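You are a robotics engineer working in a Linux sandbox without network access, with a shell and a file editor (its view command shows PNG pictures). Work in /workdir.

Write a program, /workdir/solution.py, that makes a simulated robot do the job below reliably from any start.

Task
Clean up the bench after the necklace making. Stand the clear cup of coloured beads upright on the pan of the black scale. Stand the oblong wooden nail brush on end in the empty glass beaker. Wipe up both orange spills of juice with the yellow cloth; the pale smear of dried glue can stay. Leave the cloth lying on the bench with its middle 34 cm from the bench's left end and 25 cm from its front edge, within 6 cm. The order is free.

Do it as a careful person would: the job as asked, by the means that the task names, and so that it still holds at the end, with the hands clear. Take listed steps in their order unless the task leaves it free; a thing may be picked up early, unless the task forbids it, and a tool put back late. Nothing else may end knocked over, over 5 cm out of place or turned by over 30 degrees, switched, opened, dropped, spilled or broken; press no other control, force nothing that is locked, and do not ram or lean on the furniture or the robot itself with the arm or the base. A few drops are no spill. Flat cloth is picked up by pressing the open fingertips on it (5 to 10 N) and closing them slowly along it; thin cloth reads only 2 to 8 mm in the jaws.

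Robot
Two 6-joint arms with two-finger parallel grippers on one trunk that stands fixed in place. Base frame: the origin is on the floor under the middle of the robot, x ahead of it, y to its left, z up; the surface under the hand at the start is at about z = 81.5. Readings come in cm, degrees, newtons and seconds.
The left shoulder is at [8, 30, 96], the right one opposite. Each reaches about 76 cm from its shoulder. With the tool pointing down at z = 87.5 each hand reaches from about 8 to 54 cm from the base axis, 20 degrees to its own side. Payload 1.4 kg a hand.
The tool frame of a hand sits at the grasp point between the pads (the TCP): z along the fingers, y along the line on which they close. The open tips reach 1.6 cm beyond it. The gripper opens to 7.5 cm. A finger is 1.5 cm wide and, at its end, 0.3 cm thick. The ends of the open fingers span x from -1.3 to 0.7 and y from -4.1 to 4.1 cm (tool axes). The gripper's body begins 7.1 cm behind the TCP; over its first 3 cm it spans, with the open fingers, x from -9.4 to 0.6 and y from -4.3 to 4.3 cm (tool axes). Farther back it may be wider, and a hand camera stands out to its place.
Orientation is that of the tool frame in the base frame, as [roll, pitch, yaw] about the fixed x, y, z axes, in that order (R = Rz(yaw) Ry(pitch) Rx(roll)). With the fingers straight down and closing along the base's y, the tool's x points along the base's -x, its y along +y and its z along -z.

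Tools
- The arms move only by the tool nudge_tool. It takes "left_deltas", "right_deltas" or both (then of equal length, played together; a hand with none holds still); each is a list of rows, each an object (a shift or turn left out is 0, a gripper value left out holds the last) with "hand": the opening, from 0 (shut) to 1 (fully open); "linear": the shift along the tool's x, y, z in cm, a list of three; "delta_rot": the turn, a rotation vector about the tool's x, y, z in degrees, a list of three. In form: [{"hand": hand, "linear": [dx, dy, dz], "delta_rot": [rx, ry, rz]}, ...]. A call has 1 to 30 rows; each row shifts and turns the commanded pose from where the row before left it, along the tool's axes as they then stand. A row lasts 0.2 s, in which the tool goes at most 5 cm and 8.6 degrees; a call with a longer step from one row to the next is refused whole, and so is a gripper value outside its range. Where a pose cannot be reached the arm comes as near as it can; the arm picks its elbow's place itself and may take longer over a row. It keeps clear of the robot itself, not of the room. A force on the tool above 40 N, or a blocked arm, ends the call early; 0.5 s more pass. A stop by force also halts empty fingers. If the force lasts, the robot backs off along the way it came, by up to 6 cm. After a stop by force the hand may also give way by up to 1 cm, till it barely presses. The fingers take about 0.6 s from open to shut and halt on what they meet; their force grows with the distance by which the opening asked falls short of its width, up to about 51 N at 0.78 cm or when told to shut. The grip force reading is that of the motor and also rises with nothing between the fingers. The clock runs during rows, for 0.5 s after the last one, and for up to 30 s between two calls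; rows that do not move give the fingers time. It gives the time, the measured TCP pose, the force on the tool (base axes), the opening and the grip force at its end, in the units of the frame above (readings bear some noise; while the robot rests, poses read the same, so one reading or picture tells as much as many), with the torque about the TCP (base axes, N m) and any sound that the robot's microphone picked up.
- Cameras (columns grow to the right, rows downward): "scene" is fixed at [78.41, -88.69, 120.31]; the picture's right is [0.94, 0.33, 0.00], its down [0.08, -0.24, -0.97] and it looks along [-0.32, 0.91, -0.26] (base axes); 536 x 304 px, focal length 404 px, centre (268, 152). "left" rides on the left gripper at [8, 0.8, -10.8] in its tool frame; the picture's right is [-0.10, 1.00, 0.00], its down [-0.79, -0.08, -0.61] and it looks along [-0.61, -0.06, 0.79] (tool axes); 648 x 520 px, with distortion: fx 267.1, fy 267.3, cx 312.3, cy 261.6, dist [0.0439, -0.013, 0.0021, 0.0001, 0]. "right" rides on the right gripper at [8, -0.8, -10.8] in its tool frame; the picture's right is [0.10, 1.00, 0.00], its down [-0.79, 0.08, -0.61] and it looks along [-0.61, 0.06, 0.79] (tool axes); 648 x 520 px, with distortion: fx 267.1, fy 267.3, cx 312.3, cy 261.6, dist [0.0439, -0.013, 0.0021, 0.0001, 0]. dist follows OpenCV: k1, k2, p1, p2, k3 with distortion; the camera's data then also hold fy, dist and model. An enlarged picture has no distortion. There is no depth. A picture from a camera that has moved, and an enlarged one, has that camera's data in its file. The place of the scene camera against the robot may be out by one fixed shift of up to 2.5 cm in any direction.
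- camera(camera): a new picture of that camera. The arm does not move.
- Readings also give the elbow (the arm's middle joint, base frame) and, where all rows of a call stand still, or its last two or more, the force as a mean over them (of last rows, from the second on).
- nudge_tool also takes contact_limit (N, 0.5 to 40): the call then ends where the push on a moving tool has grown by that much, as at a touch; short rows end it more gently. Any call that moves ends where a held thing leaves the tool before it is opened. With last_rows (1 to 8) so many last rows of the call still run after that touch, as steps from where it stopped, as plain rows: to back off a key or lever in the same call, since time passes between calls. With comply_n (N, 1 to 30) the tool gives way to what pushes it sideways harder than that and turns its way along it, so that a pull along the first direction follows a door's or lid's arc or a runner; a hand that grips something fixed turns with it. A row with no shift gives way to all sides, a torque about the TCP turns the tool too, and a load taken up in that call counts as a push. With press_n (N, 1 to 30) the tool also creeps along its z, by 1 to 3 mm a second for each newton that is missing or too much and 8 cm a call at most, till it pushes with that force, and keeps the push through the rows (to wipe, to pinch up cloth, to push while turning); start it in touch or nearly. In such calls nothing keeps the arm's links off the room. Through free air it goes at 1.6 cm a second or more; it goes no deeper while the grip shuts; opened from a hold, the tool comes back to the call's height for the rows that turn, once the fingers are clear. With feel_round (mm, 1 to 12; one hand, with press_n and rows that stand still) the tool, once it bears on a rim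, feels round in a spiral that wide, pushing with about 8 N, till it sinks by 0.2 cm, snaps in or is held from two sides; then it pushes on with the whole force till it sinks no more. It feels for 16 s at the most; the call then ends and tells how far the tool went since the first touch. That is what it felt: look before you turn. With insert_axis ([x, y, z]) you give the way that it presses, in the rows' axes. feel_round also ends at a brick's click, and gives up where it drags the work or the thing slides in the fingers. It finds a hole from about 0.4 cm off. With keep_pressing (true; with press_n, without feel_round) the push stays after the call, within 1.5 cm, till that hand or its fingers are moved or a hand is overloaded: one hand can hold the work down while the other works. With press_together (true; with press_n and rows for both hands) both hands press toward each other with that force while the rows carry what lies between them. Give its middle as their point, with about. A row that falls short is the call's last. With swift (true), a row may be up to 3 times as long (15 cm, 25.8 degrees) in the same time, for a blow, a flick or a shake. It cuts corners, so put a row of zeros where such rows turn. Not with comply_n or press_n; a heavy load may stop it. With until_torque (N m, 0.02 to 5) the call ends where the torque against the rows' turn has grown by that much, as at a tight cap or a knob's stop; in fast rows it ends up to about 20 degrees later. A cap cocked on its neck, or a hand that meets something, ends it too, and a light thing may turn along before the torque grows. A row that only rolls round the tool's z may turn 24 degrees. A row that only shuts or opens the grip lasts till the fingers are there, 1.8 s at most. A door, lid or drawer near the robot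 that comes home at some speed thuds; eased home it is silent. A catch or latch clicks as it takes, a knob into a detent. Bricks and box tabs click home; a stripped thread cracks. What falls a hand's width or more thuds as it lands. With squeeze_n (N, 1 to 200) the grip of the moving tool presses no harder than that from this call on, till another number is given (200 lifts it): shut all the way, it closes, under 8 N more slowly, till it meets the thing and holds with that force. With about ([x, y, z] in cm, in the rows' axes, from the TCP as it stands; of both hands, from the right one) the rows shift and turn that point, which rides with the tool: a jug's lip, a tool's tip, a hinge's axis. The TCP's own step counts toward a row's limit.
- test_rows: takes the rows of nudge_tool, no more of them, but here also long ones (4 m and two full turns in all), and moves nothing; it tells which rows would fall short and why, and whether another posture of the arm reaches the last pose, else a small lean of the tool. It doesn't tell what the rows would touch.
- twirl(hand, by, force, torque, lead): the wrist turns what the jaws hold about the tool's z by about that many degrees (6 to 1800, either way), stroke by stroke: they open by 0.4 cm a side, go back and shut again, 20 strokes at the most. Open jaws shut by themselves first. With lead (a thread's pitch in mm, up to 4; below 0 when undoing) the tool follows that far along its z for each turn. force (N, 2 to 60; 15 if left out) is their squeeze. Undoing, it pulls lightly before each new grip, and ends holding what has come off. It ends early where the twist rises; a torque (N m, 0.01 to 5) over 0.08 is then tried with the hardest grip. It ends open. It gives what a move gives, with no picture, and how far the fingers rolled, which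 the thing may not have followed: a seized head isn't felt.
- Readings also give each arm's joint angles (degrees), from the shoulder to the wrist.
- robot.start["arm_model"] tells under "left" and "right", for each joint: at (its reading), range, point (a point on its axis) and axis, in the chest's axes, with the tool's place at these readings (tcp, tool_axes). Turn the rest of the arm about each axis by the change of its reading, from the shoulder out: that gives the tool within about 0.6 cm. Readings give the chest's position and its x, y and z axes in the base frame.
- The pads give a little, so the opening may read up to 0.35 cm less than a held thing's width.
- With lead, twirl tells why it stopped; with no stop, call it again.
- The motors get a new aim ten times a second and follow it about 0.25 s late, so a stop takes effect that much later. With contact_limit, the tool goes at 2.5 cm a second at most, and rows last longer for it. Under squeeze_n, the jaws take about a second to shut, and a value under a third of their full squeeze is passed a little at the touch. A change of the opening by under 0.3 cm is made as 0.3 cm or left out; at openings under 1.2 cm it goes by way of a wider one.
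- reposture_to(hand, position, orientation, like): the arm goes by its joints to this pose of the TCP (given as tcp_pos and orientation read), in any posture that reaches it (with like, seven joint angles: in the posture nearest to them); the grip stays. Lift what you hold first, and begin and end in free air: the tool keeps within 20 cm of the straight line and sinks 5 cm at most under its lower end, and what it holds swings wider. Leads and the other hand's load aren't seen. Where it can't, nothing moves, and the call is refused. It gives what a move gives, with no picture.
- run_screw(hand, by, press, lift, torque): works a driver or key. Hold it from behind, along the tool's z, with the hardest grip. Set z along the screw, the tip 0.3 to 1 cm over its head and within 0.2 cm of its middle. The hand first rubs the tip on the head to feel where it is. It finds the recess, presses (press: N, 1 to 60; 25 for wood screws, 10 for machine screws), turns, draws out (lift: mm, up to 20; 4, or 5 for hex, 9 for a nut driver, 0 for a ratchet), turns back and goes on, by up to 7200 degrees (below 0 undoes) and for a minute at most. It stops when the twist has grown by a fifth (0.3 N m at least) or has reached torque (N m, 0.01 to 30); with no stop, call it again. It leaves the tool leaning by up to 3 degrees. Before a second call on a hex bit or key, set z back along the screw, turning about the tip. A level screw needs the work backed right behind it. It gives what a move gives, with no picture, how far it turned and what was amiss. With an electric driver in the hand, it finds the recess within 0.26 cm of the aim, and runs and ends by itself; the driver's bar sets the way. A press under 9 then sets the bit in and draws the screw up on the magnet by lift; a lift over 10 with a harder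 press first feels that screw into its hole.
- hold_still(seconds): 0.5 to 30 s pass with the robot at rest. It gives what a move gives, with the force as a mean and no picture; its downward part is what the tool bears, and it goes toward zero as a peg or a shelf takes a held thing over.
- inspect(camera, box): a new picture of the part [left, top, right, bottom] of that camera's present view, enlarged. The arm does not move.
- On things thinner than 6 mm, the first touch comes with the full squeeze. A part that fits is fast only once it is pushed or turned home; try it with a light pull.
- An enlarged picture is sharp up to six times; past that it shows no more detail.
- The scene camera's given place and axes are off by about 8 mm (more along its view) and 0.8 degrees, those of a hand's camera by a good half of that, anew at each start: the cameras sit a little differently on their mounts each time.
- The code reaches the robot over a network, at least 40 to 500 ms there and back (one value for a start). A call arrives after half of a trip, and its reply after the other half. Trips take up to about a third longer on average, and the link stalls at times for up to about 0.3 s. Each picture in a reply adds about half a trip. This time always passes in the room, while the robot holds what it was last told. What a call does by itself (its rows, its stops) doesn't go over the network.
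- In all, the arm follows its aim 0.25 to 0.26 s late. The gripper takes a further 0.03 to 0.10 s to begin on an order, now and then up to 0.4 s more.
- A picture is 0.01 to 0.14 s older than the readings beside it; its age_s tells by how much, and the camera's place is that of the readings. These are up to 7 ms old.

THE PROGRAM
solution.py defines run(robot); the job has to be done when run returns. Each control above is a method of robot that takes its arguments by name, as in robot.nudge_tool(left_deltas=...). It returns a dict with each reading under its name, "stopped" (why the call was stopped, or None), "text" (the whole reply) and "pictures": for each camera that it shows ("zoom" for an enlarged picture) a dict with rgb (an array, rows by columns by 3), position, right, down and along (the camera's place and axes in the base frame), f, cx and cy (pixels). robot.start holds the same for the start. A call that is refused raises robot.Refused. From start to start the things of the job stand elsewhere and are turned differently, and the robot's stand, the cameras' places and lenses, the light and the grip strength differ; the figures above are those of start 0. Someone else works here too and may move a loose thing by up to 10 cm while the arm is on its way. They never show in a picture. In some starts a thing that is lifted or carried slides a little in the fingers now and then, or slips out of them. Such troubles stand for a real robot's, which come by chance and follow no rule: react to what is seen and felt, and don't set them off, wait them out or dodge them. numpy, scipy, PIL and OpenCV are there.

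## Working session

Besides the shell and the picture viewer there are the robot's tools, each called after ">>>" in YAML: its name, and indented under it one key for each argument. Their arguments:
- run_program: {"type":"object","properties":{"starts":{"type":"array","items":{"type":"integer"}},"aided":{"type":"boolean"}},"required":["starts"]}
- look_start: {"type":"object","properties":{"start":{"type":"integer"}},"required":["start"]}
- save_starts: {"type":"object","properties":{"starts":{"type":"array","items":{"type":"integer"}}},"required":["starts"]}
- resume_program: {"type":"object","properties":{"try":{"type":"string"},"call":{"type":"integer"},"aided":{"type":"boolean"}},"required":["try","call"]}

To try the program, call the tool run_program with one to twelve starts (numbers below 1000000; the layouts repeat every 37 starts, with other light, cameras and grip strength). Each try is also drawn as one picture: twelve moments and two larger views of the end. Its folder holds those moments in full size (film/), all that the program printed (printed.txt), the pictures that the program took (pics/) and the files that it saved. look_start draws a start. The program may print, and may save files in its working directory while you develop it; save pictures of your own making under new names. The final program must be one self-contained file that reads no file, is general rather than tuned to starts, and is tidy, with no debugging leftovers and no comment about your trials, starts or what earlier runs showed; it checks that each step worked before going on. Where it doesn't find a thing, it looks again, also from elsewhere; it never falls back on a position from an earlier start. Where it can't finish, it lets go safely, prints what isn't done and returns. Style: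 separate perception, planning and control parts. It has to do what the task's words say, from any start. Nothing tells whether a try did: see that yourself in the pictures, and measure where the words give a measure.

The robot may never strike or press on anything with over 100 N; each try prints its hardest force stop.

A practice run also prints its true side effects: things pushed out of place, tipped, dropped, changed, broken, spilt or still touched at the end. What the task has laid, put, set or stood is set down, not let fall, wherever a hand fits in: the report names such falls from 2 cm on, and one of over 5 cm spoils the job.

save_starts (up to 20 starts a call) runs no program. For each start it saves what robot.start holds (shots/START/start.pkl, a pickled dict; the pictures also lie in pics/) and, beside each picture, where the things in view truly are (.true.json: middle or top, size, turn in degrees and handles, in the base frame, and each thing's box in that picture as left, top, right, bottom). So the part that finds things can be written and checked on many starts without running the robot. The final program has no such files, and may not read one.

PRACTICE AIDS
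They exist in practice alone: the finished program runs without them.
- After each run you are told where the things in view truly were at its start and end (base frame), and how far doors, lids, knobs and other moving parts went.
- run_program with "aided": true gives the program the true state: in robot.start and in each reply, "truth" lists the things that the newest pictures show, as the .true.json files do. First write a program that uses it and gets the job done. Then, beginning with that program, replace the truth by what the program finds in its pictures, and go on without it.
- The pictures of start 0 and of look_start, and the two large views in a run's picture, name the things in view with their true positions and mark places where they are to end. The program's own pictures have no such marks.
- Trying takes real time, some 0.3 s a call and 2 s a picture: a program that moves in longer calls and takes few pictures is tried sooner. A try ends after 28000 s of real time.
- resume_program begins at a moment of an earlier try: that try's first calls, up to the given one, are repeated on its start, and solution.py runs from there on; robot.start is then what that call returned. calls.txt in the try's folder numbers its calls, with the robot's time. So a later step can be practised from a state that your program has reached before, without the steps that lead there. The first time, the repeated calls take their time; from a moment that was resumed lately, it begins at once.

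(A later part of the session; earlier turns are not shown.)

View /workdir/view/a.png

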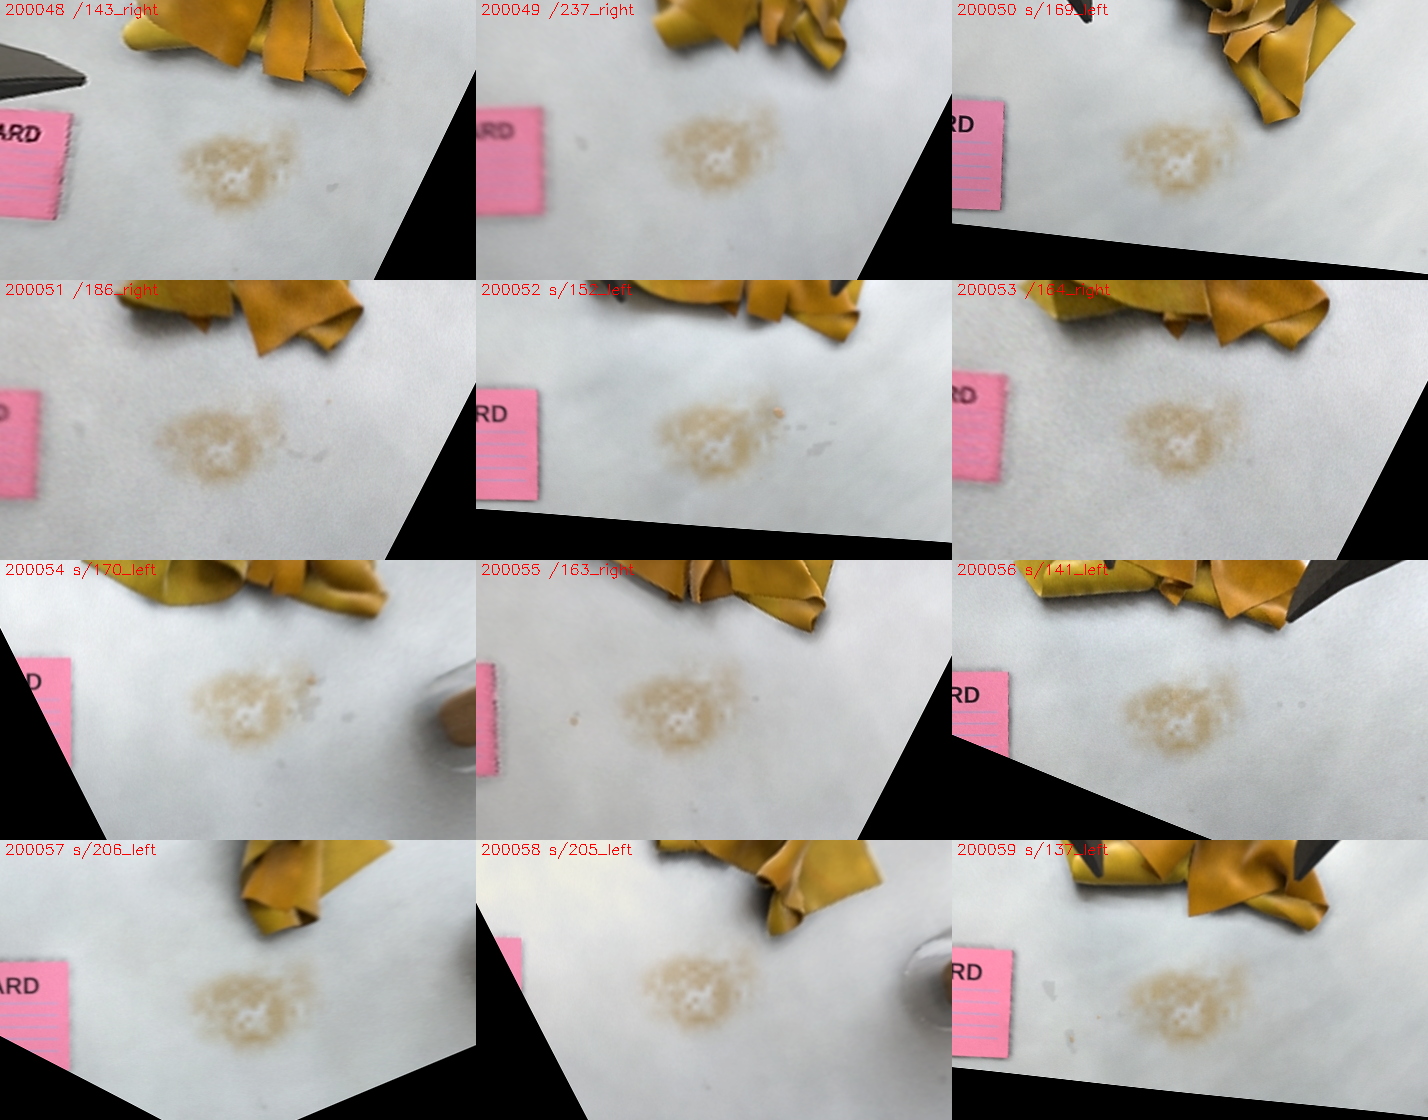

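View /workdir/runs/069_start200048/film.png

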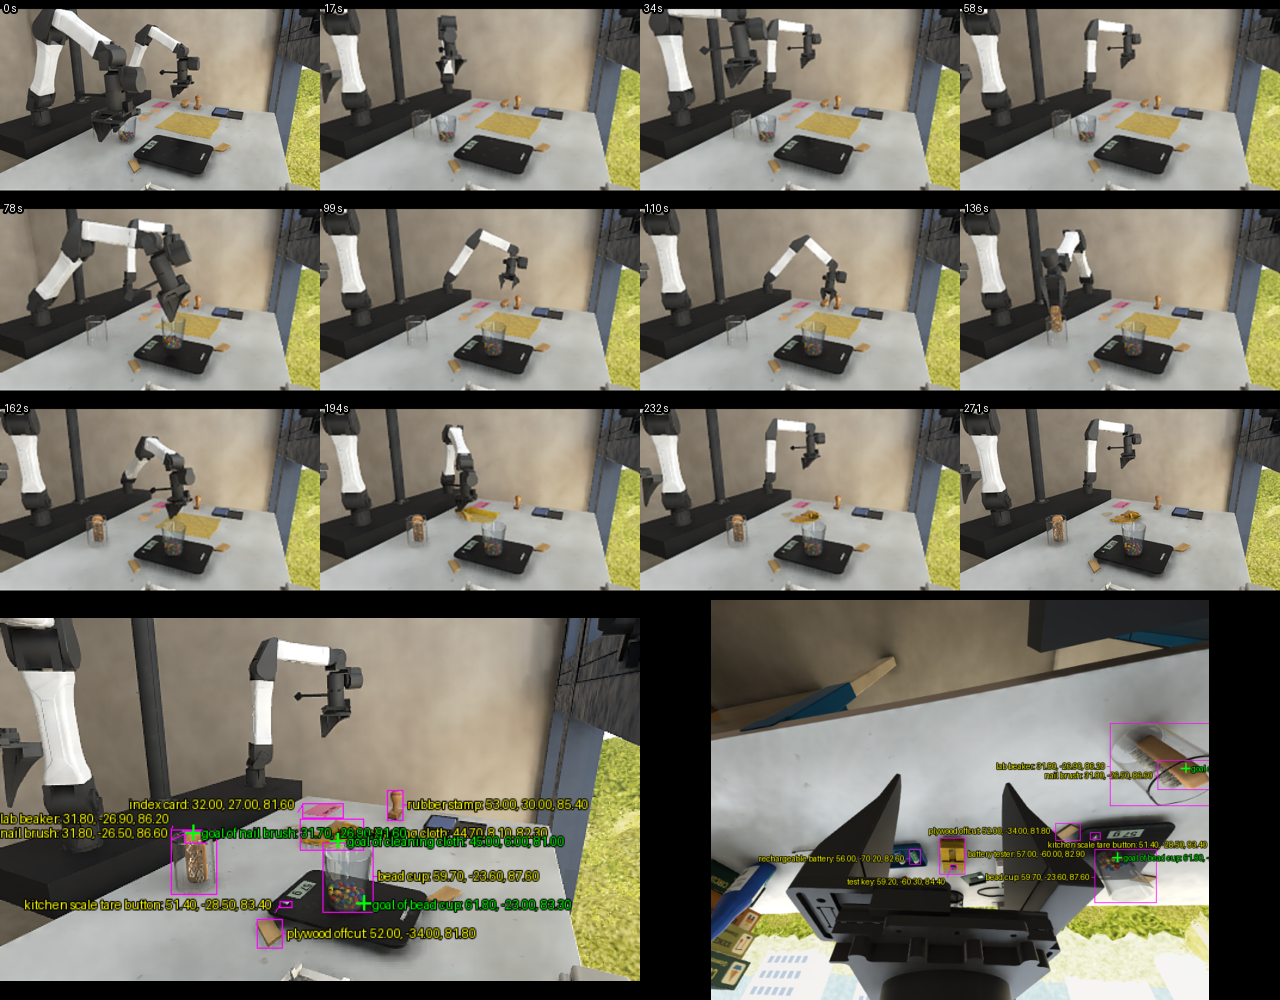

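>>> run_program:
  starts: [200060,200061,200062,200063,200064,200065,200066,200067,200068,200069,200070,200082]

```text
start 200060: the program ran to its end; ended at 394 s after 210 calls; force stops 0; side effects: none; picture: runs/070_start200060/film.png
truly, at the start (base frame, cm): bead cup middle [40.9, 15.2, 85.8], turned -125.0 degrees; kitchen scale pan top [61.8, 7.0, 83.3], turned -90.0 degrees; nail brush middle [45.9, 55.5, 83.2], turned 55.0 degrees; lab beaker middle [24.6, 16.5, 86.2], turned -31.0 degrees; cleaning cloth middle [56.2, 35.8, 81.6], its own corners [[43.9, 48.4, 81.6], [43.5, 24.5, 81.7], [67.7, 23.8, 81.6], [68.1, 47.7, 81.6]], 100% lying open; long workbench top [56.0, -15.0, 81.5], turned -90.0 degrees; tester spring contact middle [52.1, -29.3, 84.1], slid to -0.0 (shut 0.0, open 0.4); battery tester middle [57.0, -30.0, 82.9], turned -98.0 degrees; rechargeable battery middle [56.0, -44.2, 82.6], turned 0.0 degrees; battery tray middle [56.0, -44.0, 82.4], turned -90.0 degrees; rechargeable battery middle [56.0, -48.2, 82.6], turned 0.0 degrees; right spring contact middle [61.1, -16.8, 84.1], slid to -0.0 (shut 0.0, open 0.4); left spring contact middle [61.1, -13.2, 84.1], slid to -0.0 (shut 0.0, open 0.4); index card middle [32.0, 57.0, 81.6], turned -90.0 degrees; plywood offcut middle [52.0, -4.0, 81.8], turned -40.0 degrees; battery charger middle [66.0, -15.0, 82.9], turned -90.0 degrees
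truly, at the end (base frame, cm): bead cup middle [60.7, 7.2, 87.6], turned -101.0 degrees; kitchen scale pan top [61.8, 7.0, 83.3], turned -90.0 degrees; nail brush middle [24.4, 16.9, 86.6], turned -37.0 degrees; lab beaker middle [24.5, 16.5, 86.2], turned -31.0 degrees; cleaning cloth middle [45.4, 37.6, 82.4], its own corners [[42.5, 39.8, 82.9], [39.7, 33.8, 81.9], [47.3, 28.2, 81.6], [44.6, 49.9, 81.6]], 31% lying open; long workbench top [56.0, -15.0, 81.5], turned -90.0 degrees; index card middle [32.0, 57.0, 81.6], turned -90.0 degrees; cross screwdriver middle [50.0, -63.0, 83.0], turned -84.0 degrees; rubber stamp middle [53.0, 60.0, 85.4], turned -90.0 degrees; battery tray middle [56.0, -44.0, 82.4], turned -90.0 degrees; tester spring contact middle [52.1, -29.3, 84.1], slid to -0.0 (shut 0.0, open 0.4); failed print middle [61.0, -53.0, 82.3], turned -90.0 degrees
truly, parts that move: tester spring contact slides from 0 (shut) to 4 (open) mm: -0 at the start, -0 to -0 on the way, -0 at the end; right spring contact slides from 0 (shut) to 4 (open) mm: -0 at the start, -0 to -0 on the way, -0 at the end; left spring contact slides from 0 (shut) to 4 (open) mm: -0 at the start, -0 to -0 on the way, -0 at the end; kitchen scale tare button slides from 0 (shut) to 2 (open) mm: -0 at the start, -0 to -0 on the way, -0 at the end; test key slides from 0 (shut) to 2 (open) mm: -0 at the start, -0 to -0 on the way, -0 at the end; charger switch turns from -12 (shut) to 12 (open) degrees: -12 at the start, -12 to -12 on the way, -12 at the end; tools drawer slides from 0 (shut) to 350 (open) mm: 0 at the start, 0 to 0 on the way, 0 at the end
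Looking again: the left arm stopped: stopped in row 5 (left hand): the held thing left the tool; the commanded pose is now the measured one.

start 200061: the program ran to its end; ended at 373 s after 189 calls; force stops 0; side effects: none; picture: runs/070_start200061/film.png
truly, at the start (base frame, cm): bead cup middle [42.8, -24.5, 85.8], turned 74.0 degrees; kitchen scale pan top [61.8, -33.0, 83.3], turned -90.0 degrees; nail brush middle [42.1, 18.2, 83.2], turned 96.0 degrees; lab beaker middle [24.5, -21.0, 86.2], turned -92.0 degrees; cleaning cloth middle [56.2, -4.2, 81.6], its own corners [[43.9, 8.4, 81.6], [43.5, -15.5, 81.7], [67.7, -16.2, 81.6], [68.1, 7.7, 81.6]], 100% lying open; long workbench top [56.0, -55.0, 81.5], turned -90.0 degrees; index card middle [32.0, 17.0, 81.6], turned -90.0 degrees; rubber stamp middle [53.0, 20.0, 85.4], turned -90.0 degrees; kitchen scale tare button middle [51.4, -38.5, 83.4], slid to -0.0 (shut 0.0, open 0.2); plywood offcut middle [52.0, -44.0, 81.8], turned -40.0 degrees; kitchen scale middle [60.0, -33.0, 82.4], turned -90.0 degrees; ink pad middle [70.0, 16.0, 82.3], turned -90.0 degrees; left spring contact middle [61.1, -53.2, 84.1], slid to -0.0 (shut 0.0, open 0.4); right spring contact middle [61.1, -56.8, 84.1], slid to -0.0 (shut 0.0, open 0.4); plywood offcut middle [73.0, -22.0, 81.8], turned -110.0 degrees; battery charger middle [66.0, -55.0, 82.9], turned -90.0 degrees
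truly, at the end (base frame, cm): bead cup middle [60.7, -32.4, 87.6], turned 36.0 degrees; kitchen scale pan top [61.8, -33.0, 83.3], turned -90.0 degrees; nail brush middle [24.6, -21.0, 86.6], turned -76.0 degrees; lab beaker middle [24.5, -21.0, 86.2], turned -93.0 degrees; cleaning cloth middle [44.7, -5.9, 82.3], its own corners [[39.3, -4.1, 81.7], [38.5, -8.2, 82.8], [42.2, -16.9, 81.6], [53.2, 3.2, 81.6]], 36% lying open; long workbench top [56.0, -55.0, 81.5], turned -90.0 degrees; plywood offcut middle [52.0, -44.0, 81.8], turned -40.0 degrees; kitchen scale tare button middle [51.4, -38.5, 83.4], slid to -0.0 (shut 0.0, open 0.2); index card middle [32.0, 17.0, 81.6], turned -90.0 degrees; battery tester middle [57.0, -70.0, 82.9], turned -98.0 degrees
truly, parts that move: kitchen scale tare button slides from 0 (shut) to 2 (open) mm: -0 at the start, -0 to -0 on the way, -0 at the end; left spring contact slides from 0 (shut) to 4 (open) mm: -0 at the start, -0 to -0 on the way, -0 at the end; right spring contact slides from 0 (shut) to 4 (open) mm: -0 at the start, -0 to -0 on the way, -0 at the end; charger switch turns from -12 (shut) to 12 (open) degrees: -12 at the start, -12 to -12 on the way, -12 at the end; tester spring contact slides from 0 (shut) to 4 (open) mm: -0 at the start, -0 to -0 on the way, -0 at the end; test key slides from 0 (shut) to 2 (open) mm: -0 at the start, -0 to -0 on the way, -0 at the end

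start 200062: the program ran to its end; ended at 488 s after 218 calls; force stops 0; side effects: none; picture: runs/070_start200062/film.png
truly, at the start (base frame, cm): bead cup middle [42.7, -33.3, 85.8], turned 67.0 degrees; kitchen scale pan top [61.8, -33.0, 83.3], turned -90.0 degrees; nail brush middle [42.8, 16.0, 83.2], turned -56.0 degrees; lab beaker middle [28.6, -25.8, 86.2], turned 59.0 degrees; cleaning cloth middle [56.2, -4.2, 81.6], its own corners [[43.9, 8.4, 81.6], [43.5, -15.5, 81.7], [67.7, -16.2, 81.6], [68.1, 7.7, 81.6]], 100% lying open; long workbench top [56.0, -55.0, 81.5], turned -90.0 degrees; kitchen scale tare button middle [51.4, -38.5, 83.4], slid to -0.0 (shut 0.0, open 0.2); kitchen scale middle [60.0, -33.0, 82.4], turned -90.0 degrees; plywood offcut middle [52.0, -44.0, 81.8], turned -40.0 degrees; index card middle [32.0, 17.0, 81.6], turned -90.0 degrees; rubber stamp middle [53.0, 20.0, 85.4], turned -90.0 degrees; plywood offcut middle [73.0, -22.0, 81.8], turned -110.0 degrees; left spring contact middle [61.1, -53.2, 84.1], slid to -0.0 (shut 0.0, open 0.4); right spring contact middle [61.1, -56.8, 84.1], slid to -0.0 (shut 0.0, open 0.4); battery charger middle [66.0, -55.0, 82.9], turned -90.0 degrees; ink pad middle [70.0, 16.0, 82.3], turned -90.0 degrees
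truly, at the end (base frame, cm): bead cup middle [60.3, -32.9, 87.6], turned 63.0 degrees; kitchen scale pan top [61.8, -33.0, 83.3], turned -90.0 degrees; nail brush middle [28.3, -25.6, 86.7], turned 17.0 degrees; lab beaker middle [28.6, -25.8, 86.2], turned 59.0 degrees; cleaning cloth middle [45.4, -1.7, 82.2], its own corners [[41.9, 0.2, 82.6], [38.1, -5.2, 82.5], [47.5, -12.4, 81.6], [49.6, 11.0, 81.6]], 35% lying open; long workbench top [56.0, -55.0, 81.5], turned -90.0 degrees; plywood offcut middle [52.0, -44.0, 81.8], turned -40.0 degrees; kitchen scale tare button middle [51.4, -38.5, 83.4], slid to -0.0 (shut 0.0, open 0.2); battery tester middle [57.0, -70.0, 82.9], turned -98.0 degrees
truly, parts that move: kitchen scale tare button slides from 0 (shut) to 2 (open) mm: -0 at the start, -0 to -0 on the way, -0 at the end; left spring contact slides from 0 (shut) to 4 (open) mm: -0 at the start, -0 to -0 on the way, -0 at the end; right spring contact slides from 0 (shut) to 4 (open) mm: -0 at the start, -0 to -0 on the way, -0 at the end; charger switch turns from -12 (shut) to 12 (open) degrees: -12 at the start, -12 to -12 on the way, -12 at the end; tester spring contact slides from 0 (shut) to 4 (open) mm: -0 at the start, -0 to -0 on the way, -0 at the end; test key slides from 0 (shut) to 2 (open) mm: -0 at the start, -0 to -0 on the way, -0 at the end; tools drawer slides from 0 (shut) to 350 (open) mm: 0 at the start, 0 to 0 on the way, 0 at the end
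Looking again: the left arm stopped: stopped in row 30 (left hand): the held thing left the tool; the commanded pose is now the measured one.

start 200063: the program ran to its end; ended at 427 s after 188 calls; force stops 0; side effects: none; picture: runs/070_start200063/film.png
truly, at the start (base frame, cm): bead cup middle [40.3, -17.8, 85.8], turned 155.0 degrees; kitchen scale pan top [61.8, -23.0, 83.3], turned -90.0 degrees; nail brush middle [47.2, 31.1, 83.2], turned -90.0 degrees; lab beaker middle [23.3, -12.3, 86.2], turned 15.0 degrees; cleaning cloth middle [56.2, 5.8, 81.6], its own corners [[43.9, 18.4, 81.6], [43.5, -5.5, 81.7], [67.7, -6.2, 81.6], [68.1, 17.7, 81.6]], 100% lying open; long workbench top [56.0, -45.0, 81.5], turned -90.0 degrees; index card middle [32.0, 27.0, 81.6], turned -90.0 degrees; kitchen scale tare button middle [51.4, -28.5, 83.4], slid to -0.0 (shut 0.0, open 0.2); rubber stamp middle [53.0, 30.0, 85.4], turned -90.0 degrees; plywood offcut middle [52.0, -34.0, 81.8], turned -40.0 degrees; kitchen scale middle [60.0, -23.0, 82.4], turned -90.0 degrees; ink pad middle [70.0, 26.0, 82.3], turned -90.0 degrees; battery charger middle [66.0, -45.0, 82.9], turned -90.0 degrees; battery tester middle [57.0, -60.0, 82.9], turned -98.0 degrees; test key middle [59.2, -60.3, 84.4], slid to -0.0 (shut 0.0, open 0.2); plywood offcut middle [73.0, -12.0, 81.8], turned -110.0 degrees
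truly, at the end (base frame, cm): bead cup middle [60.4, -22.8, 87.6], turned 125.0 degrees; kitchen scale pan top [61.8, -23.0, 83.3], turned -90.0 degrees; nail brush middle [23.8, -11.9, 86.6], turned 95.0 degrees; lab beaker middle [23.3, -12.3, 86.2], turned 15.0 degrees; cleaning cloth middle [46.1, 6.1, 82.3], its own corners [[44.1, 12.4, 81.6], [38.7, 7.3, 81.6], [39.9, -2.8, 81.6], [53.1, 11.8, 81.6]], 31% lying open; long workbench top [56.0, -45.0, 81.5], turned -90.0 degrees; index card middle [32.0, 27.0, 81.6], turned -90.0 degrees; plywood offcut middle [52.0, -34.0, 81.8], turned -40.0 degrees; battery tester middle [57.0, -60.0, 82.9], turned -98.0 degrees; kitchen scale tare button middle [51.4, -28.5, 83.4], slid to -0.0 (shut 0.0, open 0.2); rubber stamp middle [53.0, 30.0, 85.4], turned -90.0 degrees; test key middle [59.2, -60.3, 84.4], slid to -0.0 (shut 0.0, open 0.2); rechargeable battery middle [56.0, -70.2, 82.6], turned 0.0 degrees
truly, parts that move: kitchen scale tare button slides from 0 (shut) to 2 (open) mm: -0 at the start, -0 to -0 on the way, -0 at the end; test key slides from 0 (shut) to 2 (open) mm: -0 at the start, -0 to -0 on the way, -0 at the end; left spring contact slides from 0 (shut) to 4 (open) mm: -0 at the start, -0 to -0 on the way, -0 at the end; right spring contact slides from 0 (shut) to 4 (open) mm: -0 at the start, -0 to -0 on the way, -0 at the end; charger switch turns from -12 (shut) to 12 (open) degrees: -12 at the start, -12 to -12 on the way, -12 at the end; tester spring contact slides from 0 (shut) to 4 (open) mm: -0 at the start, -0 to -0 on the way, -0 at the end; tools drawer slides from 0 (shut) to 350 (open) mm: 0 at the start, 0 to 0 on the way, 0 at the end

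start 200064: the program ran to its end; ended at 310 s after 152 calls; force stops 0; side effects: none; picture: runs/070_start200064/film.png
truly, at the start (base frame, cm): bead cup middle [42.9, -19.4, 85.8], turned -107.0 degrees; kitchen scale pan top [61.8, -23.0, 83.3], turned -90.0 degrees; nail brush middle [42.0, 33.5, 83.2], turned 98.0 degrees; lab beaker middle [32.7, -14.8, 86.2], turned 4.0 degrees; cleaning cloth middle [56.2, 5.8, 81.6], its own corners [[43.9, 18.4, 81.6], [43.5, -5.5, 81.7], [67.7, -6.2, 81.6], [68.1, 17.7, 81.6]], 100% lying open; index card middle [32.0, 27.0, 81.6], turned -90.0 degrees; kitchen scale tare button middle [51.4, -28.5, 83.4], slid to -0.0 (shut 0.0, open 0.2); rubber stamp middle [53.0, 30.0, 85.4], turned -90.0 degrees; plywood offcut middle [52.0, -34.0, 81.8], turned -40.0 degrees; kitchen scale middle [60.0, -23.0, 82.4], turned -90.0 degrees; ink pad middle [70.0, 26.0, 82.3], turned -90.0 degrees; battery tester middle [57.0, -60.0, 82.9], turned -98.0 degrees; test key middle [59.2, -60.3, 84.4], slid to -0.0 (shut 0.0, open 0.2); plywood offcut middle [73.0, -12.0, 81.8], turned -110.0 degrees; tools drawer middle [36.2, 8.0, 55.4], slid to 0.0 (shut 0.0, open 35.0); controller board middle [71.0, -56.0, 82.0], turned -70.0 degrees
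truly, at the end (base frame, cm): bead cup middle [59.7, -23.1, 87.6], turned -141.0 degrees; kitchen scale pan top [61.8, -23.0, 83.3], turned -90.0 degrees; lab beaker middle [32.8, -14.8, 86.2], turned 5.0 degrees; cleaning cloth middle [45.8, 7.1, 82.3], its own corners [[39.6, 8.2, 81.6], [39.1, 6.9, 82.5], [48.0, -3.5, 81.6], [49.2, 18.5, 81.6]], 38% lying open; index card middle [32.0, 27.0, 81.6], turned -90.0 degrees; plywood offcut middle [52.0, -34.0, 81.8], turned -40.0 degrees; battery tester middle [57.0, -60.0, 82.9], turned -98.0 degrees; rubber stamp middle [53.0, 30.0, 85.4], turned -90.0 degrees; test key middle [59.2, -60.3, 84.4], slid to -0.0 (shut 0.0, open 0.2); kitchen scale tare button middle [51.4, -28.5, 83.4], slid to -0.0 (shut 0.0, open 0.2); rechargeable battery middle [56.0, -70.2, 82.6], turned 0.0 degrees
truly, parts that move: kitchen scale tare button slides from 0 (shut) to 2 (open) mm: -0 at the start, -0 to -0 on the way, -0 at the end; test key slides from 0 (shut) to 2 (open) mm: -0 at the start, -0 to -0 on the way, -0 at the end; tools drawer slides from 0 (shut) to 350 (open) mm: 0 at the start, 0 to 0 on the way, 0 at the end; right spring contact slides from 0 (shut) to 4 (open) mm: -0 at the start, -0 to -0 on the way, -0 at the end; left spring contact slides from 0 (shut) to 4 (open) mm: -0 at the start, -0 to -0 on the way, -0 at the end; charger switch turns from -12 (shut) to 12 (open) degrees: -12 at the start, -12 to -12 on the way, -12 at the end; tester spring contact slides from 0 (shut) to 4 (open) mm: -0 at the start, -0 to -0 on the way, -0 at the end
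Planning anew: the brush has moved.

start 200065: the program ran to its end; ended at 269 s after 146 calls; force stops 0; side effects: none; picture: runs/070_start200065/film.png
truly, at the start (base frame, cm): bead cup middle [42.4, -25.8, 85.8], turned -94.0 degrees; kitchen scale pan top [61.8, -23.0, 83.3], turned -90.0 degrees; nail brush middle [45.4, 30.4, 83.2], turned 86.0 degrees; lab beaker middle [28.8, -19.7, 86.2], turned 88.0 degrees; cleaning cloth middle [56.2, 5.8, 81.6], its own corners [[43.9, 18.4, 81.6], [43.5, -5.5, 81.7], [67.7, -6.2, 81.6], [68.1, 17.7, 81.6]], 100% lying open; index card middle [32.0, 27.0, 81.6], turned -90.0 degrees; rubber stamp middle [53.0, 30.0, 85.4], turned -90.0 degrees; kitchen scale tare button middle [51.4, -28.5, 83.4], slid to -0.0 (shut 0.0, open 0.2); plywood offcut middle [52.0, -34.0, 81.8], turned -40.0 degrees; ink pad middle [70.0, 26.0, 82.3], turned -90.0 degrees; kitchen scale middle [60.0, -23.0, 82.4], turned -90.0 degrees; tester spring contact middle [52.1, -59.3, 84.1], slid to -0.0 (shut 0.0, open 0.4); battery charger middle [66.0, -45.0, 82.9], turned -90.0 degrees; battery tester middle [57.0, -60.0, 82.9], turned -98.0 degrees; test key middle [59.2, -60.3, 84.4], slid to -0.0 (shut 0.0, open 0.2)
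truly, at the end (base frame, cm): bead cup middle [59.3, -22.7, 87.6], turned -118.0 degrees; kitchen scale pan top [61.8, -23.0, 83.3], turned -90.0 degrees; nail brush middle [28.8, -19.2, 86.6], turned -68.0 degrees; lab beaker middle [28.8, -19.7, 86.2], turned 88.0 degrees; cleaning cloth middle [45.6, 8.0, 82.4], its own corners [[41.6, 11.1, 82.4], [38.7, 4.9, 81.6], [50.4, 1.5, 81.6], [48.1, 17.1, 81.6]], 28% lying open; index card middle [32.0, 27.0, 81.6], turned -90.0 degrees; plywood offcut middle [52.0, -34.0, 81.8], turned -40.0 degrees; rubber stamp middle [53.0, 30.0, 85.4], turned -90.0 degrees; battery tester middle [57.0, -60.0, 82.9], turned -98.0 degrees; kitchen scale tare button middle [51.4, -28.5, 83.4], slid to -0.0 (shut 0.0, open 0.2); test key middle [59.2, -60.3, 84.4], slid to -0.0 (shut 0.0, open 0.2); rechargeable battery middle [56.0, -70.2, 82.6], turned 0.0 degrees
truly, parts that move: kitchen scale tare button slides from 0 (shut) to 2 (open) mm: -0 at the start, -0 to -0 on the way, -0 at the end; tester spring contact slides from 0 (shut) to 4 (open) mm: -0 at the start, -0 to -0 on the way, -0 at the end; test key slides from 0 (shut) to 2 (open) mm: -0 at the start, -0 to -0 on the way, -0 at the end; left spring contact slides from 0 (shut) to 4 (open) mm: -0 at the start, -0 to -0 on the way, -0 at the end; right spring contact slides from 0 (shut) to 4 (open) mm: -0 at the start, -0 to -0 on the way, -0 at the end; charger switch turns from -12 (shut) to 12 (open) degrees: -12 at the start, -12 to -12 on the way, -12 at the end

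start 200066: the program ran to its end; ended at 393 s after 184 calls; force stops 0; side effects: none; picture: runs/070_start200066/film.png
truly, at the start (base frame, cm): bead cup middle [39.7, -18.0, 85.8], turned 95.0 degrees; kitchen scale pan top [61.8, -23.0, 83.3], turned -90.0 degrees; nail brush middle [42.3, 32.7, 83.2], turned -151.0 degrees; lab beaker middle [27.6, -19.2, 86.2], turned -173.0 degrees; cleaning cloth middle [56.2, 5.8, 81.6], its own corners [[43.9, 18.4, 81.6], [43.5, -5.5, 81.7], [67.7, -6.2, 81.6], [68.1, 17.7, 81.6]], 100% lying open; long workbench top [56.0, -45.0, 81.5], turned -90.0 degrees; index card middle [32.0, 27.0, 81.6], turned -90.0 degrees; kitchen scale tare button middle [51.4, -28.5, 83.4], slid to -0.0 (shut 0.0, open 0.2); rubber stamp middle [53.0, 30.0, 85.4], turned -90.0 degrees; plywood offcut middle [52.0, -34.0, 81.8], turned -40.0 degrees; kitchen scale middle [60.0, -23.0, 82.4], turned -90.0 degrees; ink pad middle [70.0, 26.0, 82.3], turned -90.0 degrees; battery charger middle [66.0, -45.0, 82.9], turned -90.0 degrees; battery tester middle [57.0, -60.0, 82.9], turned -98.0 degrees; test key middle [59.2, -60.3, 84.4], slid to -0.0 (shut 0.0, open 0.2); plywood offcut middle [73.0, -12.0, 81.8], turned -110.0 degrees
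truly, at the end (base frame, cm): bead cup middle [61.1, -22.1, 87.6], turned 55.0 degrees; kitchen scale pan top [61.8, -23.0, 83.3], turned -90.0 degrees; lab beaker middle [27.5, -19.2, 86.2], turned -173.0 degrees; cleaning cloth middle [47.5, 7.6, 82.4], its own corners [[42.3, 5.9, 82.7], [43.8, 5.3, 82.5], [51.6, 1.4, 81.6], [45.2, 18.1, 81.6]], 26% lying open; long workbench top [56.0, -45.0, 81.5], turned -90.0 degrees; index card middle [32.0, 27.0, 81.6], turned -90.0 degrees; plywood offcut middle [52.0, -34.0, 81.8], turned -40.0 degrees; battery tester middle [57.0, -60.0, 82.9], turned -98.0 degrees; kitchen scale tare button middle [51.4, -28.5, 83.4], slid to -0.0 (shut 0.0, open 0.2); rubber stamp middle [53.0, 30.0, 85.4], turned -90.0 degrees; test key middle [59.2, -60.3, 84.4], slid to -0.0 (shut 0.0, open 0.2); rechargeable battery middle [56.0, -70.2, 82.6], turned 0.0 degrees
truly, parts that move: kitchen scale tare button slides from 0 (shut) to 2 (open) mm: -0 at the start, -0 to -0 on the way, -0 at the end; test key slides from 0 (shut) to 2 (open) mm: -0 at the start, -0 to -0 on the way, -0 at the end; left spring contact slides from 0 (shut) to 4 (open) mm: -0 at the start, -0 to -0 on the way, -0 at the end; right spring contact slides from 0 (shut) to 4 (open) mm: -0 at the start, -0 to -0 on the way, -0 at the end; charger switch turns from -12 (shut) to 12 (open) degrees: -12 at the start, -12 to -12 on the way, -12 at the end; tester spring contact slides from 0 (shut) to 4 (open) mm: -0 at the start, -0 to -0 on the way, -0 at the end; tools drawer slides from 0 (shut) to 350 (open) mm: 0 at the start, 0 to 0 on the way, 0 at the end

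start 200067: the program ran to its end; ended at 296 s after 162 calls; force stops 0; side effects: none; picture: runs/070_start200067/film.png
truly, at the start (base frame, cm): bead cup middle [42.2, -24.5, 85.8], turned -161.0 degrees; kitchen scale pan top [61.8, -23.0, 83.3], turned -90.0 degrees; nail brush middle [42.4, 31.2, 83.2], turned -160.0 degrees; lab beaker middle [30.8, -19.7, 86.2], turned -118.0 degrees; cleaning cloth middle [56.2, 5.8, 81.6], its own corners [[43.9, 18.4, 81.6], [43.5, -5.5, 81.7], [67.7, -6.2, 81.6], [68.1, 17.7, 81.6]], 100% lying open; long workbench top [56.0, -45.0, 81.5], turned -90.0 degrees; index card middle [32.0, 27.0, 81.6], turned -90.0 degrees; rubber stamp middle [53.0, 30.0, 85.4], turned -90.0 degrees; kitchen scale tare button middle [51.4, -28.5, 83.4], slid to -0.0 (shut 0.0, open 0.2); plywood offcut middle [52.0, -34.0, 81.8], turned -40.0 degrees; ink pad middle [70.0, 26.0, 82.3], turned -90.0 degrees; kitchen scale middle [60.0, -23.0, 82.4], turned -90.0 degrees; tester spring contact middle [52.1, -59.3, 84.1], slid to -0.0 (shut 0.0, open 0.4); battery charger middle [66.0, -45.0, 82.9], turned -90.0 degrees; tools drawer middle [36.2, 8.0, 55.4], slid to 0.0 (shut 0.0, open 35.0); battery tester middle [57.0, -60.0, 82.9], turned -98.0 degrees
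truly, at the end (base frame, cm): bead cup middle [59.9, -22.2, 87.6], turned 169.0 degrees; kitchen scale pan top [61.8, -23.0, 83.3], turned -90.0 degrees; nail brush middle [30.9, -20.4, 86.6], turned -64.0 degrees; lab beaker middle [30.8, -19.8, 86.2], turned -118.0 degrees; cleaning cloth middle [44.7, 8.3, 82.3], its own corners [[40.7, 10.3, 81.9], [39.7, 4.2, 82.3], [48.0, 0.4, 81.6], [47.7, 17.8, 81.6]], 27% lying open; long workbench top [56.0, -45.0, 81.5], turned -90.0 degrees; index card middle [32.0, 27.0, 81.6], turned -90.0 degrees; plywood offcut middle [52.0, -34.0, 81.8], turned -40.0 degrees; battery tester middle [57.0, -60.0, 82.9], turned -98.0 degrees; kitchen scale tare button middle [51.4, -28.5, 83.4], slid to -0.0 (shut 0.0, open 0.2); test key middle [59.2, -60.3, 84.4], slid to -0.0 (shut 0.0, open 0.2); rubber stamp middle [53.0, 30.0, 85.4], turned -90.0 degrees; rechargeable battery middle [56.0, -70.2, 82.6], turned 0.0 degrees
truly, parts that move: kitchen scale tare button slides from 0 (shut) to 2 (open) mm: -0 at the start, -0 to -0 on the way, -0 at the end; tester spring contact slides from 0 (shut) to 4 (open) mm: -0 at the start, -0 to -0 on the way, -0 at the end; tools drawer slides from 0 (shut) to 350 (open) mm: 0 at the start, 0 to 0 on the way, 0 at the end; test key slides from 0 (shut) to 2 (open) mm: -0 at the start, -0 to -0 on the way, -0 at the end; left spring contact slides from 0 (shut) to 4 (open) mm: -0 at the start, -0 to -0 on the way, -0 at the end; right spring contact slides from 0 (shut) to 4 (open) mm: -0 at the start, -0 to -0 on the way, -0 at the end; charger switch turns from -12 (shut) to 12 (open) degrees: -12 at the start, -12 to -12 on the way, -12 at the end

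start 200068: the program ran to its end; ended at 264 s after 142 calls; force stops 0; side effects: none; picture: runs/070_start200068/film.png
truly, at the start (base frame, cm): bead cup middle [38.3, -22.8, 85.8], turned -93.0 degrees; kitchen scale pan top [61.8, -23.0, 83.3], turned -90.0 degrees; nail brush middle [45.3, 24.7, 83.2], turned 58.0 degrees; lab beaker middle [24.7, -17.8, 86.2], turned -19.0 degrees; cleaning cloth middle [56.2, 5.8, 81.6], its own corners [[43.9, 18.4, 81.6], [43.5, -5.5, 81.7], [67.7, -6.2, 81.6], [68.1, 17.7, 81.6]], 100% lying open; index card middle [32.0, 27.0, 81.6], turned -90.0 degrees; rubber stamp middle [53.0, 30.0, 85.4], turned -90.0 degrees; kitchen scale tare button middle [51.4, -28.5, 83.4], slid to -0.0 (shut 0.0, open 0.2); plywood offcut middle [52.0, -34.0, 81.8], turned -40.0 degrees; ink pad middle [70.0, 26.0, 82.3], turned -90.0 degrees; kitchen scale middle [60.0, -23.0, 82.4], turned -90.0 degrees; tester spring contact middle [52.1, -59.3, 84.1], slid to -0.0 (shut 0.0, open 0.4); battery tester middle [57.0, -60.0, 82.9], turned -98.0 degrees; test key middle [59.2, -60.3, 84.4], slid to -0.0 (shut 0.0, open 0.2); charger switch middle [69.5, -47.7, 84.6], turned to -12.0 degrees (shut -12.0, open 12.0)
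truly, at the end (base frame, cm): bead cup middle [60.3, -23.1, 87.6], turned -125.0 degrees; kitchen scale pan top [61.8, -23.0, 83.3], turned -90.0 degrees; nail brush middle [25.0, -17.6, 86.6], turned 99.0 degrees; lab beaker middle [24.7, -17.8, 86.2], turned -19.0 degrees; cleaning cloth middle [45.5, 7.1, 82.4], its own corners [[40.9, 7.5, 81.6], [39.7, 3.4, 81.8], [48.2, -3.2, 81.6], [47.6, 20.1, 81.6]], 34% lying open; long workbench top [56.0, -45.0, 81.5], turned -90.0 degrees; index card middle [32.0, 27.0, 81.6], turned -90.0 degrees; plywood offcut middle [52.0, -34.0, 81.8], turned -40.0 degrees; kitchen scale tare button middle [51.4, -28.5, 83.4], slid to -0.0 (shut 0.0, open 0.2); battery tester middle [57.0, -60.0, 82.9], turned -98.0 degrees; rubber stamp middle [53.0, 30.0, 85.4], turned -90.0 degrees; test key middle [59.2, -60.3, 84.4], slid to -0.0 (shut 0.0, open 0.2); rechargeable battery middle [56.0, -70.2, 82.6], turned 0.0 degrees
truly, parts that move: kitchen scale tare button slides from 0 (shut) to 2 (open) mm: -0 at the start, -0 to -0 on the way, -0 at the end; tester spring contact slides from 0 (shut) to 4 (open) mm: -0 at the start, -0 to -0 on the way, -0 at the end; test key slides from 0 (shut) to 2 (open) mm: -0 at the start, -0 to -0 on the way, -0 at the end; charger switch turns from -12 (shut) to 12 (open) degrees: -12 at the start, -12 to -12 on the way, -12 at the end; left spring contact slides from 0 (shut) to 4 (open) mm: -0 at the start, -0 to -0 on the way, -0 at the end; right spring contact slides from 0 (shut) to 4 (open) mm: -0 at the start, -0 to -0 on the way, -0 at the end

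start 200069: the program ran to its end; ended at 414 s after 206 calls; force stops 0; side effects: none; picture: runs/070_start200069/film.png
truly, at the start (base frame, cm): bead cup middle [36.0, -39.2, 85.8], turned -159.0 degrees; kitchen scale pan top [61.8, -38.0, 83.3], turned -90.0 degrees; nail brush middle [43.7, 8.1, 83.2], turned -40.0 degrees; lab beaker middle [23.6, -21.3, 86.2], turned -75.0 degrees; cleaning cloth middle [56.2, -9.2, 81.6], its own corners [[43.9, 3.4, 81.6], [43.5, -20.5, 81.7], [67.7, -21.2, 81.6], [68.1, 2.7, 81.6]], 100% lying open; long workbench top [56.0, -60.0, 81.5], turned -90.0 degrees; kitchen scale tare button middle [51.4, -43.5, 83.4], slid to -0.0 (shut 0.0, open 0.2); rubber stamp middle [53.0, 15.0, 85.4], turned -90.0 degrees; index card middle [32.0, 12.0, 81.6], turned -90.0 degrees; kitchen scale middle [60.0, -38.0, 82.4], turned -90.0 degrees; plywood offcut middle [52.0, -49.0, 81.8], turned -40.0 degrees; plywood offcut middle [73.0, -27.0, 81.8], turned -110.0 degrees; ink pad middle [70.0, 11.0, 82.3], turned -90.0 degrees; left spring contact middle [61.1, -58.2, 84.1], slid to -0.0 (shut 0.0, open 0.4); right spring contact middle [61.1, -61.8, 84.1], slid to -0.0 (shut 0.0, open 0.4); battery charger middle [66.0, -60.0, 82.9], turned -90.0 degrees
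truly, at the end (base frame, cm): bead cup middle [61.1, -37.3, 87.6], turned 174.0 degrees; kitchen scale pan top [61.8, -38.0, 83.3], turned -90.0 degrees; nail brush middle [23.5, -21.1, 86.6], turned 105.0 degrees; lab beaker middle [23.4, -21.3, 86.2], turned -77.0 degrees; cleaning cloth middle [43.7, -9.4, 82.5], its own corners [[38.7, -9.7, 84.6], [38.2, -11.5, 82.0], [44.6, -17.8, 81.6], [43.9, 1.5, 81.6]], 29% lying open; long workbench top [56.0, -60.0, 81.5], turned -90.0 degrees; kitchen scale tare button middle [51.4, -43.5, 83.4], slid to -0.0 (shut 0.0, open 0.2); plywood offcut middle [52.0, -49.0, 81.8], turned -40.0 degrees; index card middle [32.0, 12.0, 81.6], turned -90.0 degrees
truly, parts that move: kitchen scale tare button slides from 0 (shut) to 2 (open) mm: -0 at the start, -0 to -0 on the way, -0 at the end; left spring contact slides from 0 (shut) to 4 (open) mm: -0 at the start, -0 to -0 on the way, -0 at the end; right spring contact slides from 0 (shut) to 4 (open) mm: -0 at the start, -0 to -0 on the way, -0 at the end; charger switch turns from -12 (shut) to 12 (open) degrees: -12 at the start, -12 to -12 on the way, -12 at the end; tester spring contact slides from 0 (shut) to 4 (open) mm: -0 at the start, -0 to -0 on the way, -0 at the end; test key slides from 0 (shut) to 2 (open) mm: -0 at the start, -0 to -0 on the way, -0 at the end

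start 200070: the program ran to its end; ended at 494 s after 212 calls; force stops 0; side effects: none; picture: runs/070_start200070/film.png
truly, at the start (base frame, cm): bead cup middle [30.4, -12.2, 85.8], turned -99.0 degrees; kitchen scale pan top [61.8, -23.0, 83.3], turned -90.0 degrees; nail brush middle [43.3, 23.8, 83.2], turned 5.0 degrees; lab beaker middle [32.5, -21.4, 86.2], turned 0.0 degrees; cleaning cloth middle [56.2, 5.8, 81.6], its own corners [[43.9, 18.4, 81.6], [43.5, -5.5, 81.7], [67.7, -6.2, 81.6], [68.1, 17.7, 81.6]], 100% lying open; index card middle [32.0, 27.0, 81.6], turned -90.0 degrees; kitchen scale tare button middle [51.4, -28.5, 83.4], slid to -0.0 (shut 0.0, open 0.2); rubber stamp middle [53.0, 30.0, 85.4], turned -90.0 degrees; plywood offcut middle [52.0, -34.0, 81.8], turned -40.0 degrees; kitchen scale middle [60.0, -23.0, 82.4], turned -90.0 degrees; left spring contact middle [61.1, -43.2, 84.1], slid to -0.0 (shut 0.0, open 0.4); ink pad middle [70.0, 26.0, 82.3], turned -90.0 degrees; battery charger middle [66.0, -45.0, 82.9], turned -90.0 degrees; battery tester middle [57.0, -60.0, 82.9], turned -98.0 degrees; test key middle [59.2, -60.3, 84.4], slid to -0.0 (shut 0.0, open 0.2); plywood offcut middle [73.0, -12.0, 81.8], turned -110.0 degrees
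truly, at the end (base frame, cm): bead cup middle [60.3, -23.2, 87.6], turned -112.0 degrees; kitchen scale pan top [61.8, -23.0, 83.3], turned -90.0 degrees; nail brush middle [33.4, -20.9, 86.6], turned 126.0 degrees; lab beaker middle [32.6, -21.4, 86.2], turned 1.0 degrees; cleaning cloth middle [45.2, 3.8, 82.5], its own corners [[42.1, 3.8, 82.0], [41.4, 4.2, 83.2], [48.2, -3.9, 81.6], [43.0, 15.8, 81.6]], 29% lying open; index card middle [32.0, 27.0, 81.6], turned -90.0 degrees; plywood offcut middle [52.0, -34.0, 81.8], turned -40.0 degrees; battery tester middle [57.0, -60.0, 82.9], turned -98.0 degrees; kitchen scale tare button middle [51.4, -28.5, 83.4], slid to -0.0 (shut 0.0, open 0.2); rubber stamp middle [53.0, 30.0, 85.4], turned -90.0 degrees; test key middle [59.2, -60.3, 84.4], slid to -0.0 (shut 0.0, open 0.2); rechargeable battery middle [56.0, -70.2, 82.6], turned 0.0 degrees; left spring contact middle [61.1, -43.2, 84.1], slid to -0.0 (shut 0.0, open 0.4)
truly, parts that move: kitchen scale tare button slides from 0 (shut) to 2 (open) mm: -0 at the start, -0 to -0 on the way, -0 at the end; left spring contact slides from 0 (shut) to 4 (open) mm: -0 at the start, -0 to -0 on the way, -0 at the end; test key slides from 0 (shut) to 2 (open) mm: -0 at the start, -0 to -0 on the way, -0 at the end; right spring contact slides from 0 (shut) to 4 (open) mm: -0 at the start, -0 to -0 on the way, -0 at the end; charger switch turns from -12 (shut) to 12 (open) degrees: -12 at the start, -12 to -12 on the way, -12 at the end; tester spring contact slides from 0 (shut) to 4 (open) mm: -0 at the start, -0 to -0 on the way, -0 at the end; tools drawer slides from 0 (shut) to 350 (open) mm: 0 at the start, 0 to 0 on the way, 0 at the end

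start 200082: the program ran to its end; ended at 365 s after 191 calls; force stops 0; side effects: none; picture: runs/070_start200082/film.png
truly, at the start (base frame, cm): bead cup middle [41.1, 1.8, 85.8], turned -106.0 degrees; kitchen scale pan top [66.8, 2.0, 83.3], turned -90.0 degrees; nail brush middle [45.2, 51.7, 83.2], turned 53.0 degrees; lab beaker middle [30.7, 15.0, 86.2], turned 98.0 degrees; cleaning cloth middle [61.2, 30.8, 81.6], its own corners [[48.9, 43.4, 81.6], [48.5, 19.5, 81.7], [72.7, 18.8, 81.6], [73.1, 42.7, 81.6]], 100% lying open; index card middle [37.0, 52.0, 81.6], turned -90.0 degrees; battery tester middle [62.0, -35.0, 82.9], turned -98.0 degrees; plywood offcut middle [57.0, -9.0, 81.8], turned -40.0 degrees; rechargeable battery middle [61.0, -49.2, 82.6], turned 0.0 degrees; battery tray middle [61.0, -49.0, 82.4], turned -90.0 degrees; rubber stamp middle [58.0, 55.0, 85.4], turned -90.0 degrees; kitchen scale tare button middle [56.4, -3.5, 83.4], slid to -0.0 (shut 0.0, open 0.2); rechargeable battery middle [61.0, -53.2, 82.6], turned 0.0 degrees; battery charger middle [71.0, -20.0, 82.9], turned -90.0 degrees; charger switch middle [74.5, -22.7, 84.6], turned to -12.0 degrees (shut -12.0, open 12.0); kitchen scale middle [65.0, 2.0, 82.4], turned -90.0 degrees
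truly, at the end (base frame, cm): bead cup middle [62.9, 0.8, 87.6], turned -146.0 degrees; kitchen scale pan top [66.8, 2.0, 83.3], turned -90.0 degrees; nail brush middle [31.2, 16.0, 86.6], turned 118.0 degrees; lab beaker middle [30.9, 15.2, 86.2], turned 96.0 degrees; cleaning cloth middle [49.4, 29.5, 82.5], its own corners [[43.8, 26.6, 81.7], [47.5, 30.4, 83.5], [53.5, 22.0, 81.6], [44.4, 38.6, 81.6]], 27% lying open; long workbench top [61.0, -20.0, 81.5], turned -90.0 degrees; index card middle [37.0, 52.0, 81.6], turned -90.0 degrees; rubber stamp middle [58.0, 55.0, 85.4], turned -90.0 degrees; cross screwdriver middle [55.0, -68.0, 83.0], turned -84.0 degrees; tester spring contact middle [57.1, -34.3, 84.1], slid to -0.0 (shut 0.0, open 0.4); rechargeable battery middle [61.0, -53.2, 82.6], turned 0.0 degrees; rechargeable battery middle [61.0, -49.2, 82.6], turned 0.0 degrees; battery tray middle [61.0, -49.0, 82.4], turned -90.0 degrees
truly, parts that move: kitchen scale tare button slides from 0 (shut) to 2 (open) mm: -0 at the start, -0 to -0 on the way, -0 at the end; charger switch turns from -12 (shut) to 12 (open) degrees: -12 at the start, -12 to -12 on the way, -12 at the end; tester spring contact slides from 0 (shut) to 4 (open) mm: -0 at the start, -0 to -0 on the way, -0 at the end; right spring contact slides from 0 (shut) to 4 (open) mm: -0 at the start, -0 to -0 on the way, -0 at the end; test key slides from 0 (shut) to 2 (open) mm: -0 at the start, -0 to -0 on the way, -0 at the end; left spring contact slides from 0 (shut) to 4 (open) mm: -0 at the start, -0 to -0 on the way, -0 at the end
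```

```bash
cd /workdir; cmp solution.py /tmp/solution_069.py && echo same; python dev/endg.py 070; cp view/a.png view/g.png; cat dev/endb.py | head -5; python dev/endb.py 070_start200064:32.8,-14.8 070_start200066:27.5,-19.2 070_start200060:24.5,16.5 070_start200062:28.6,-25.8; cp view/a.png view/b.png; ls -la view/*.png | tail -5
```

```text
same
"""endb.py RUN:x,y ... : the end survey's three best pictures of the place (x, y, 87), cropped -> view/a.png"""
import sys,glob,json,cv2,numpy as np
rows=[]
for a in sys.argv[1:]:
    run,xy=a.split(':'); P=np.array([*map(float,xy.split(',')),87.0]); c=[]
-rw-r--r-- 1 agent agent 1393149 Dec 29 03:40 view/b.png
-rw-r--r-- 1 agent agent 1854577 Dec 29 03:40 view/g.png
-rw-r--r-- 1 agent agent 3367757 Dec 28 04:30 view/sc0.png
-rw-r--r-- 1 agent agent 3254133 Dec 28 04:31 view/sc1.png
-rw-r--r-- 1 agent agent 3604130 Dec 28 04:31 view/sc2.png
```

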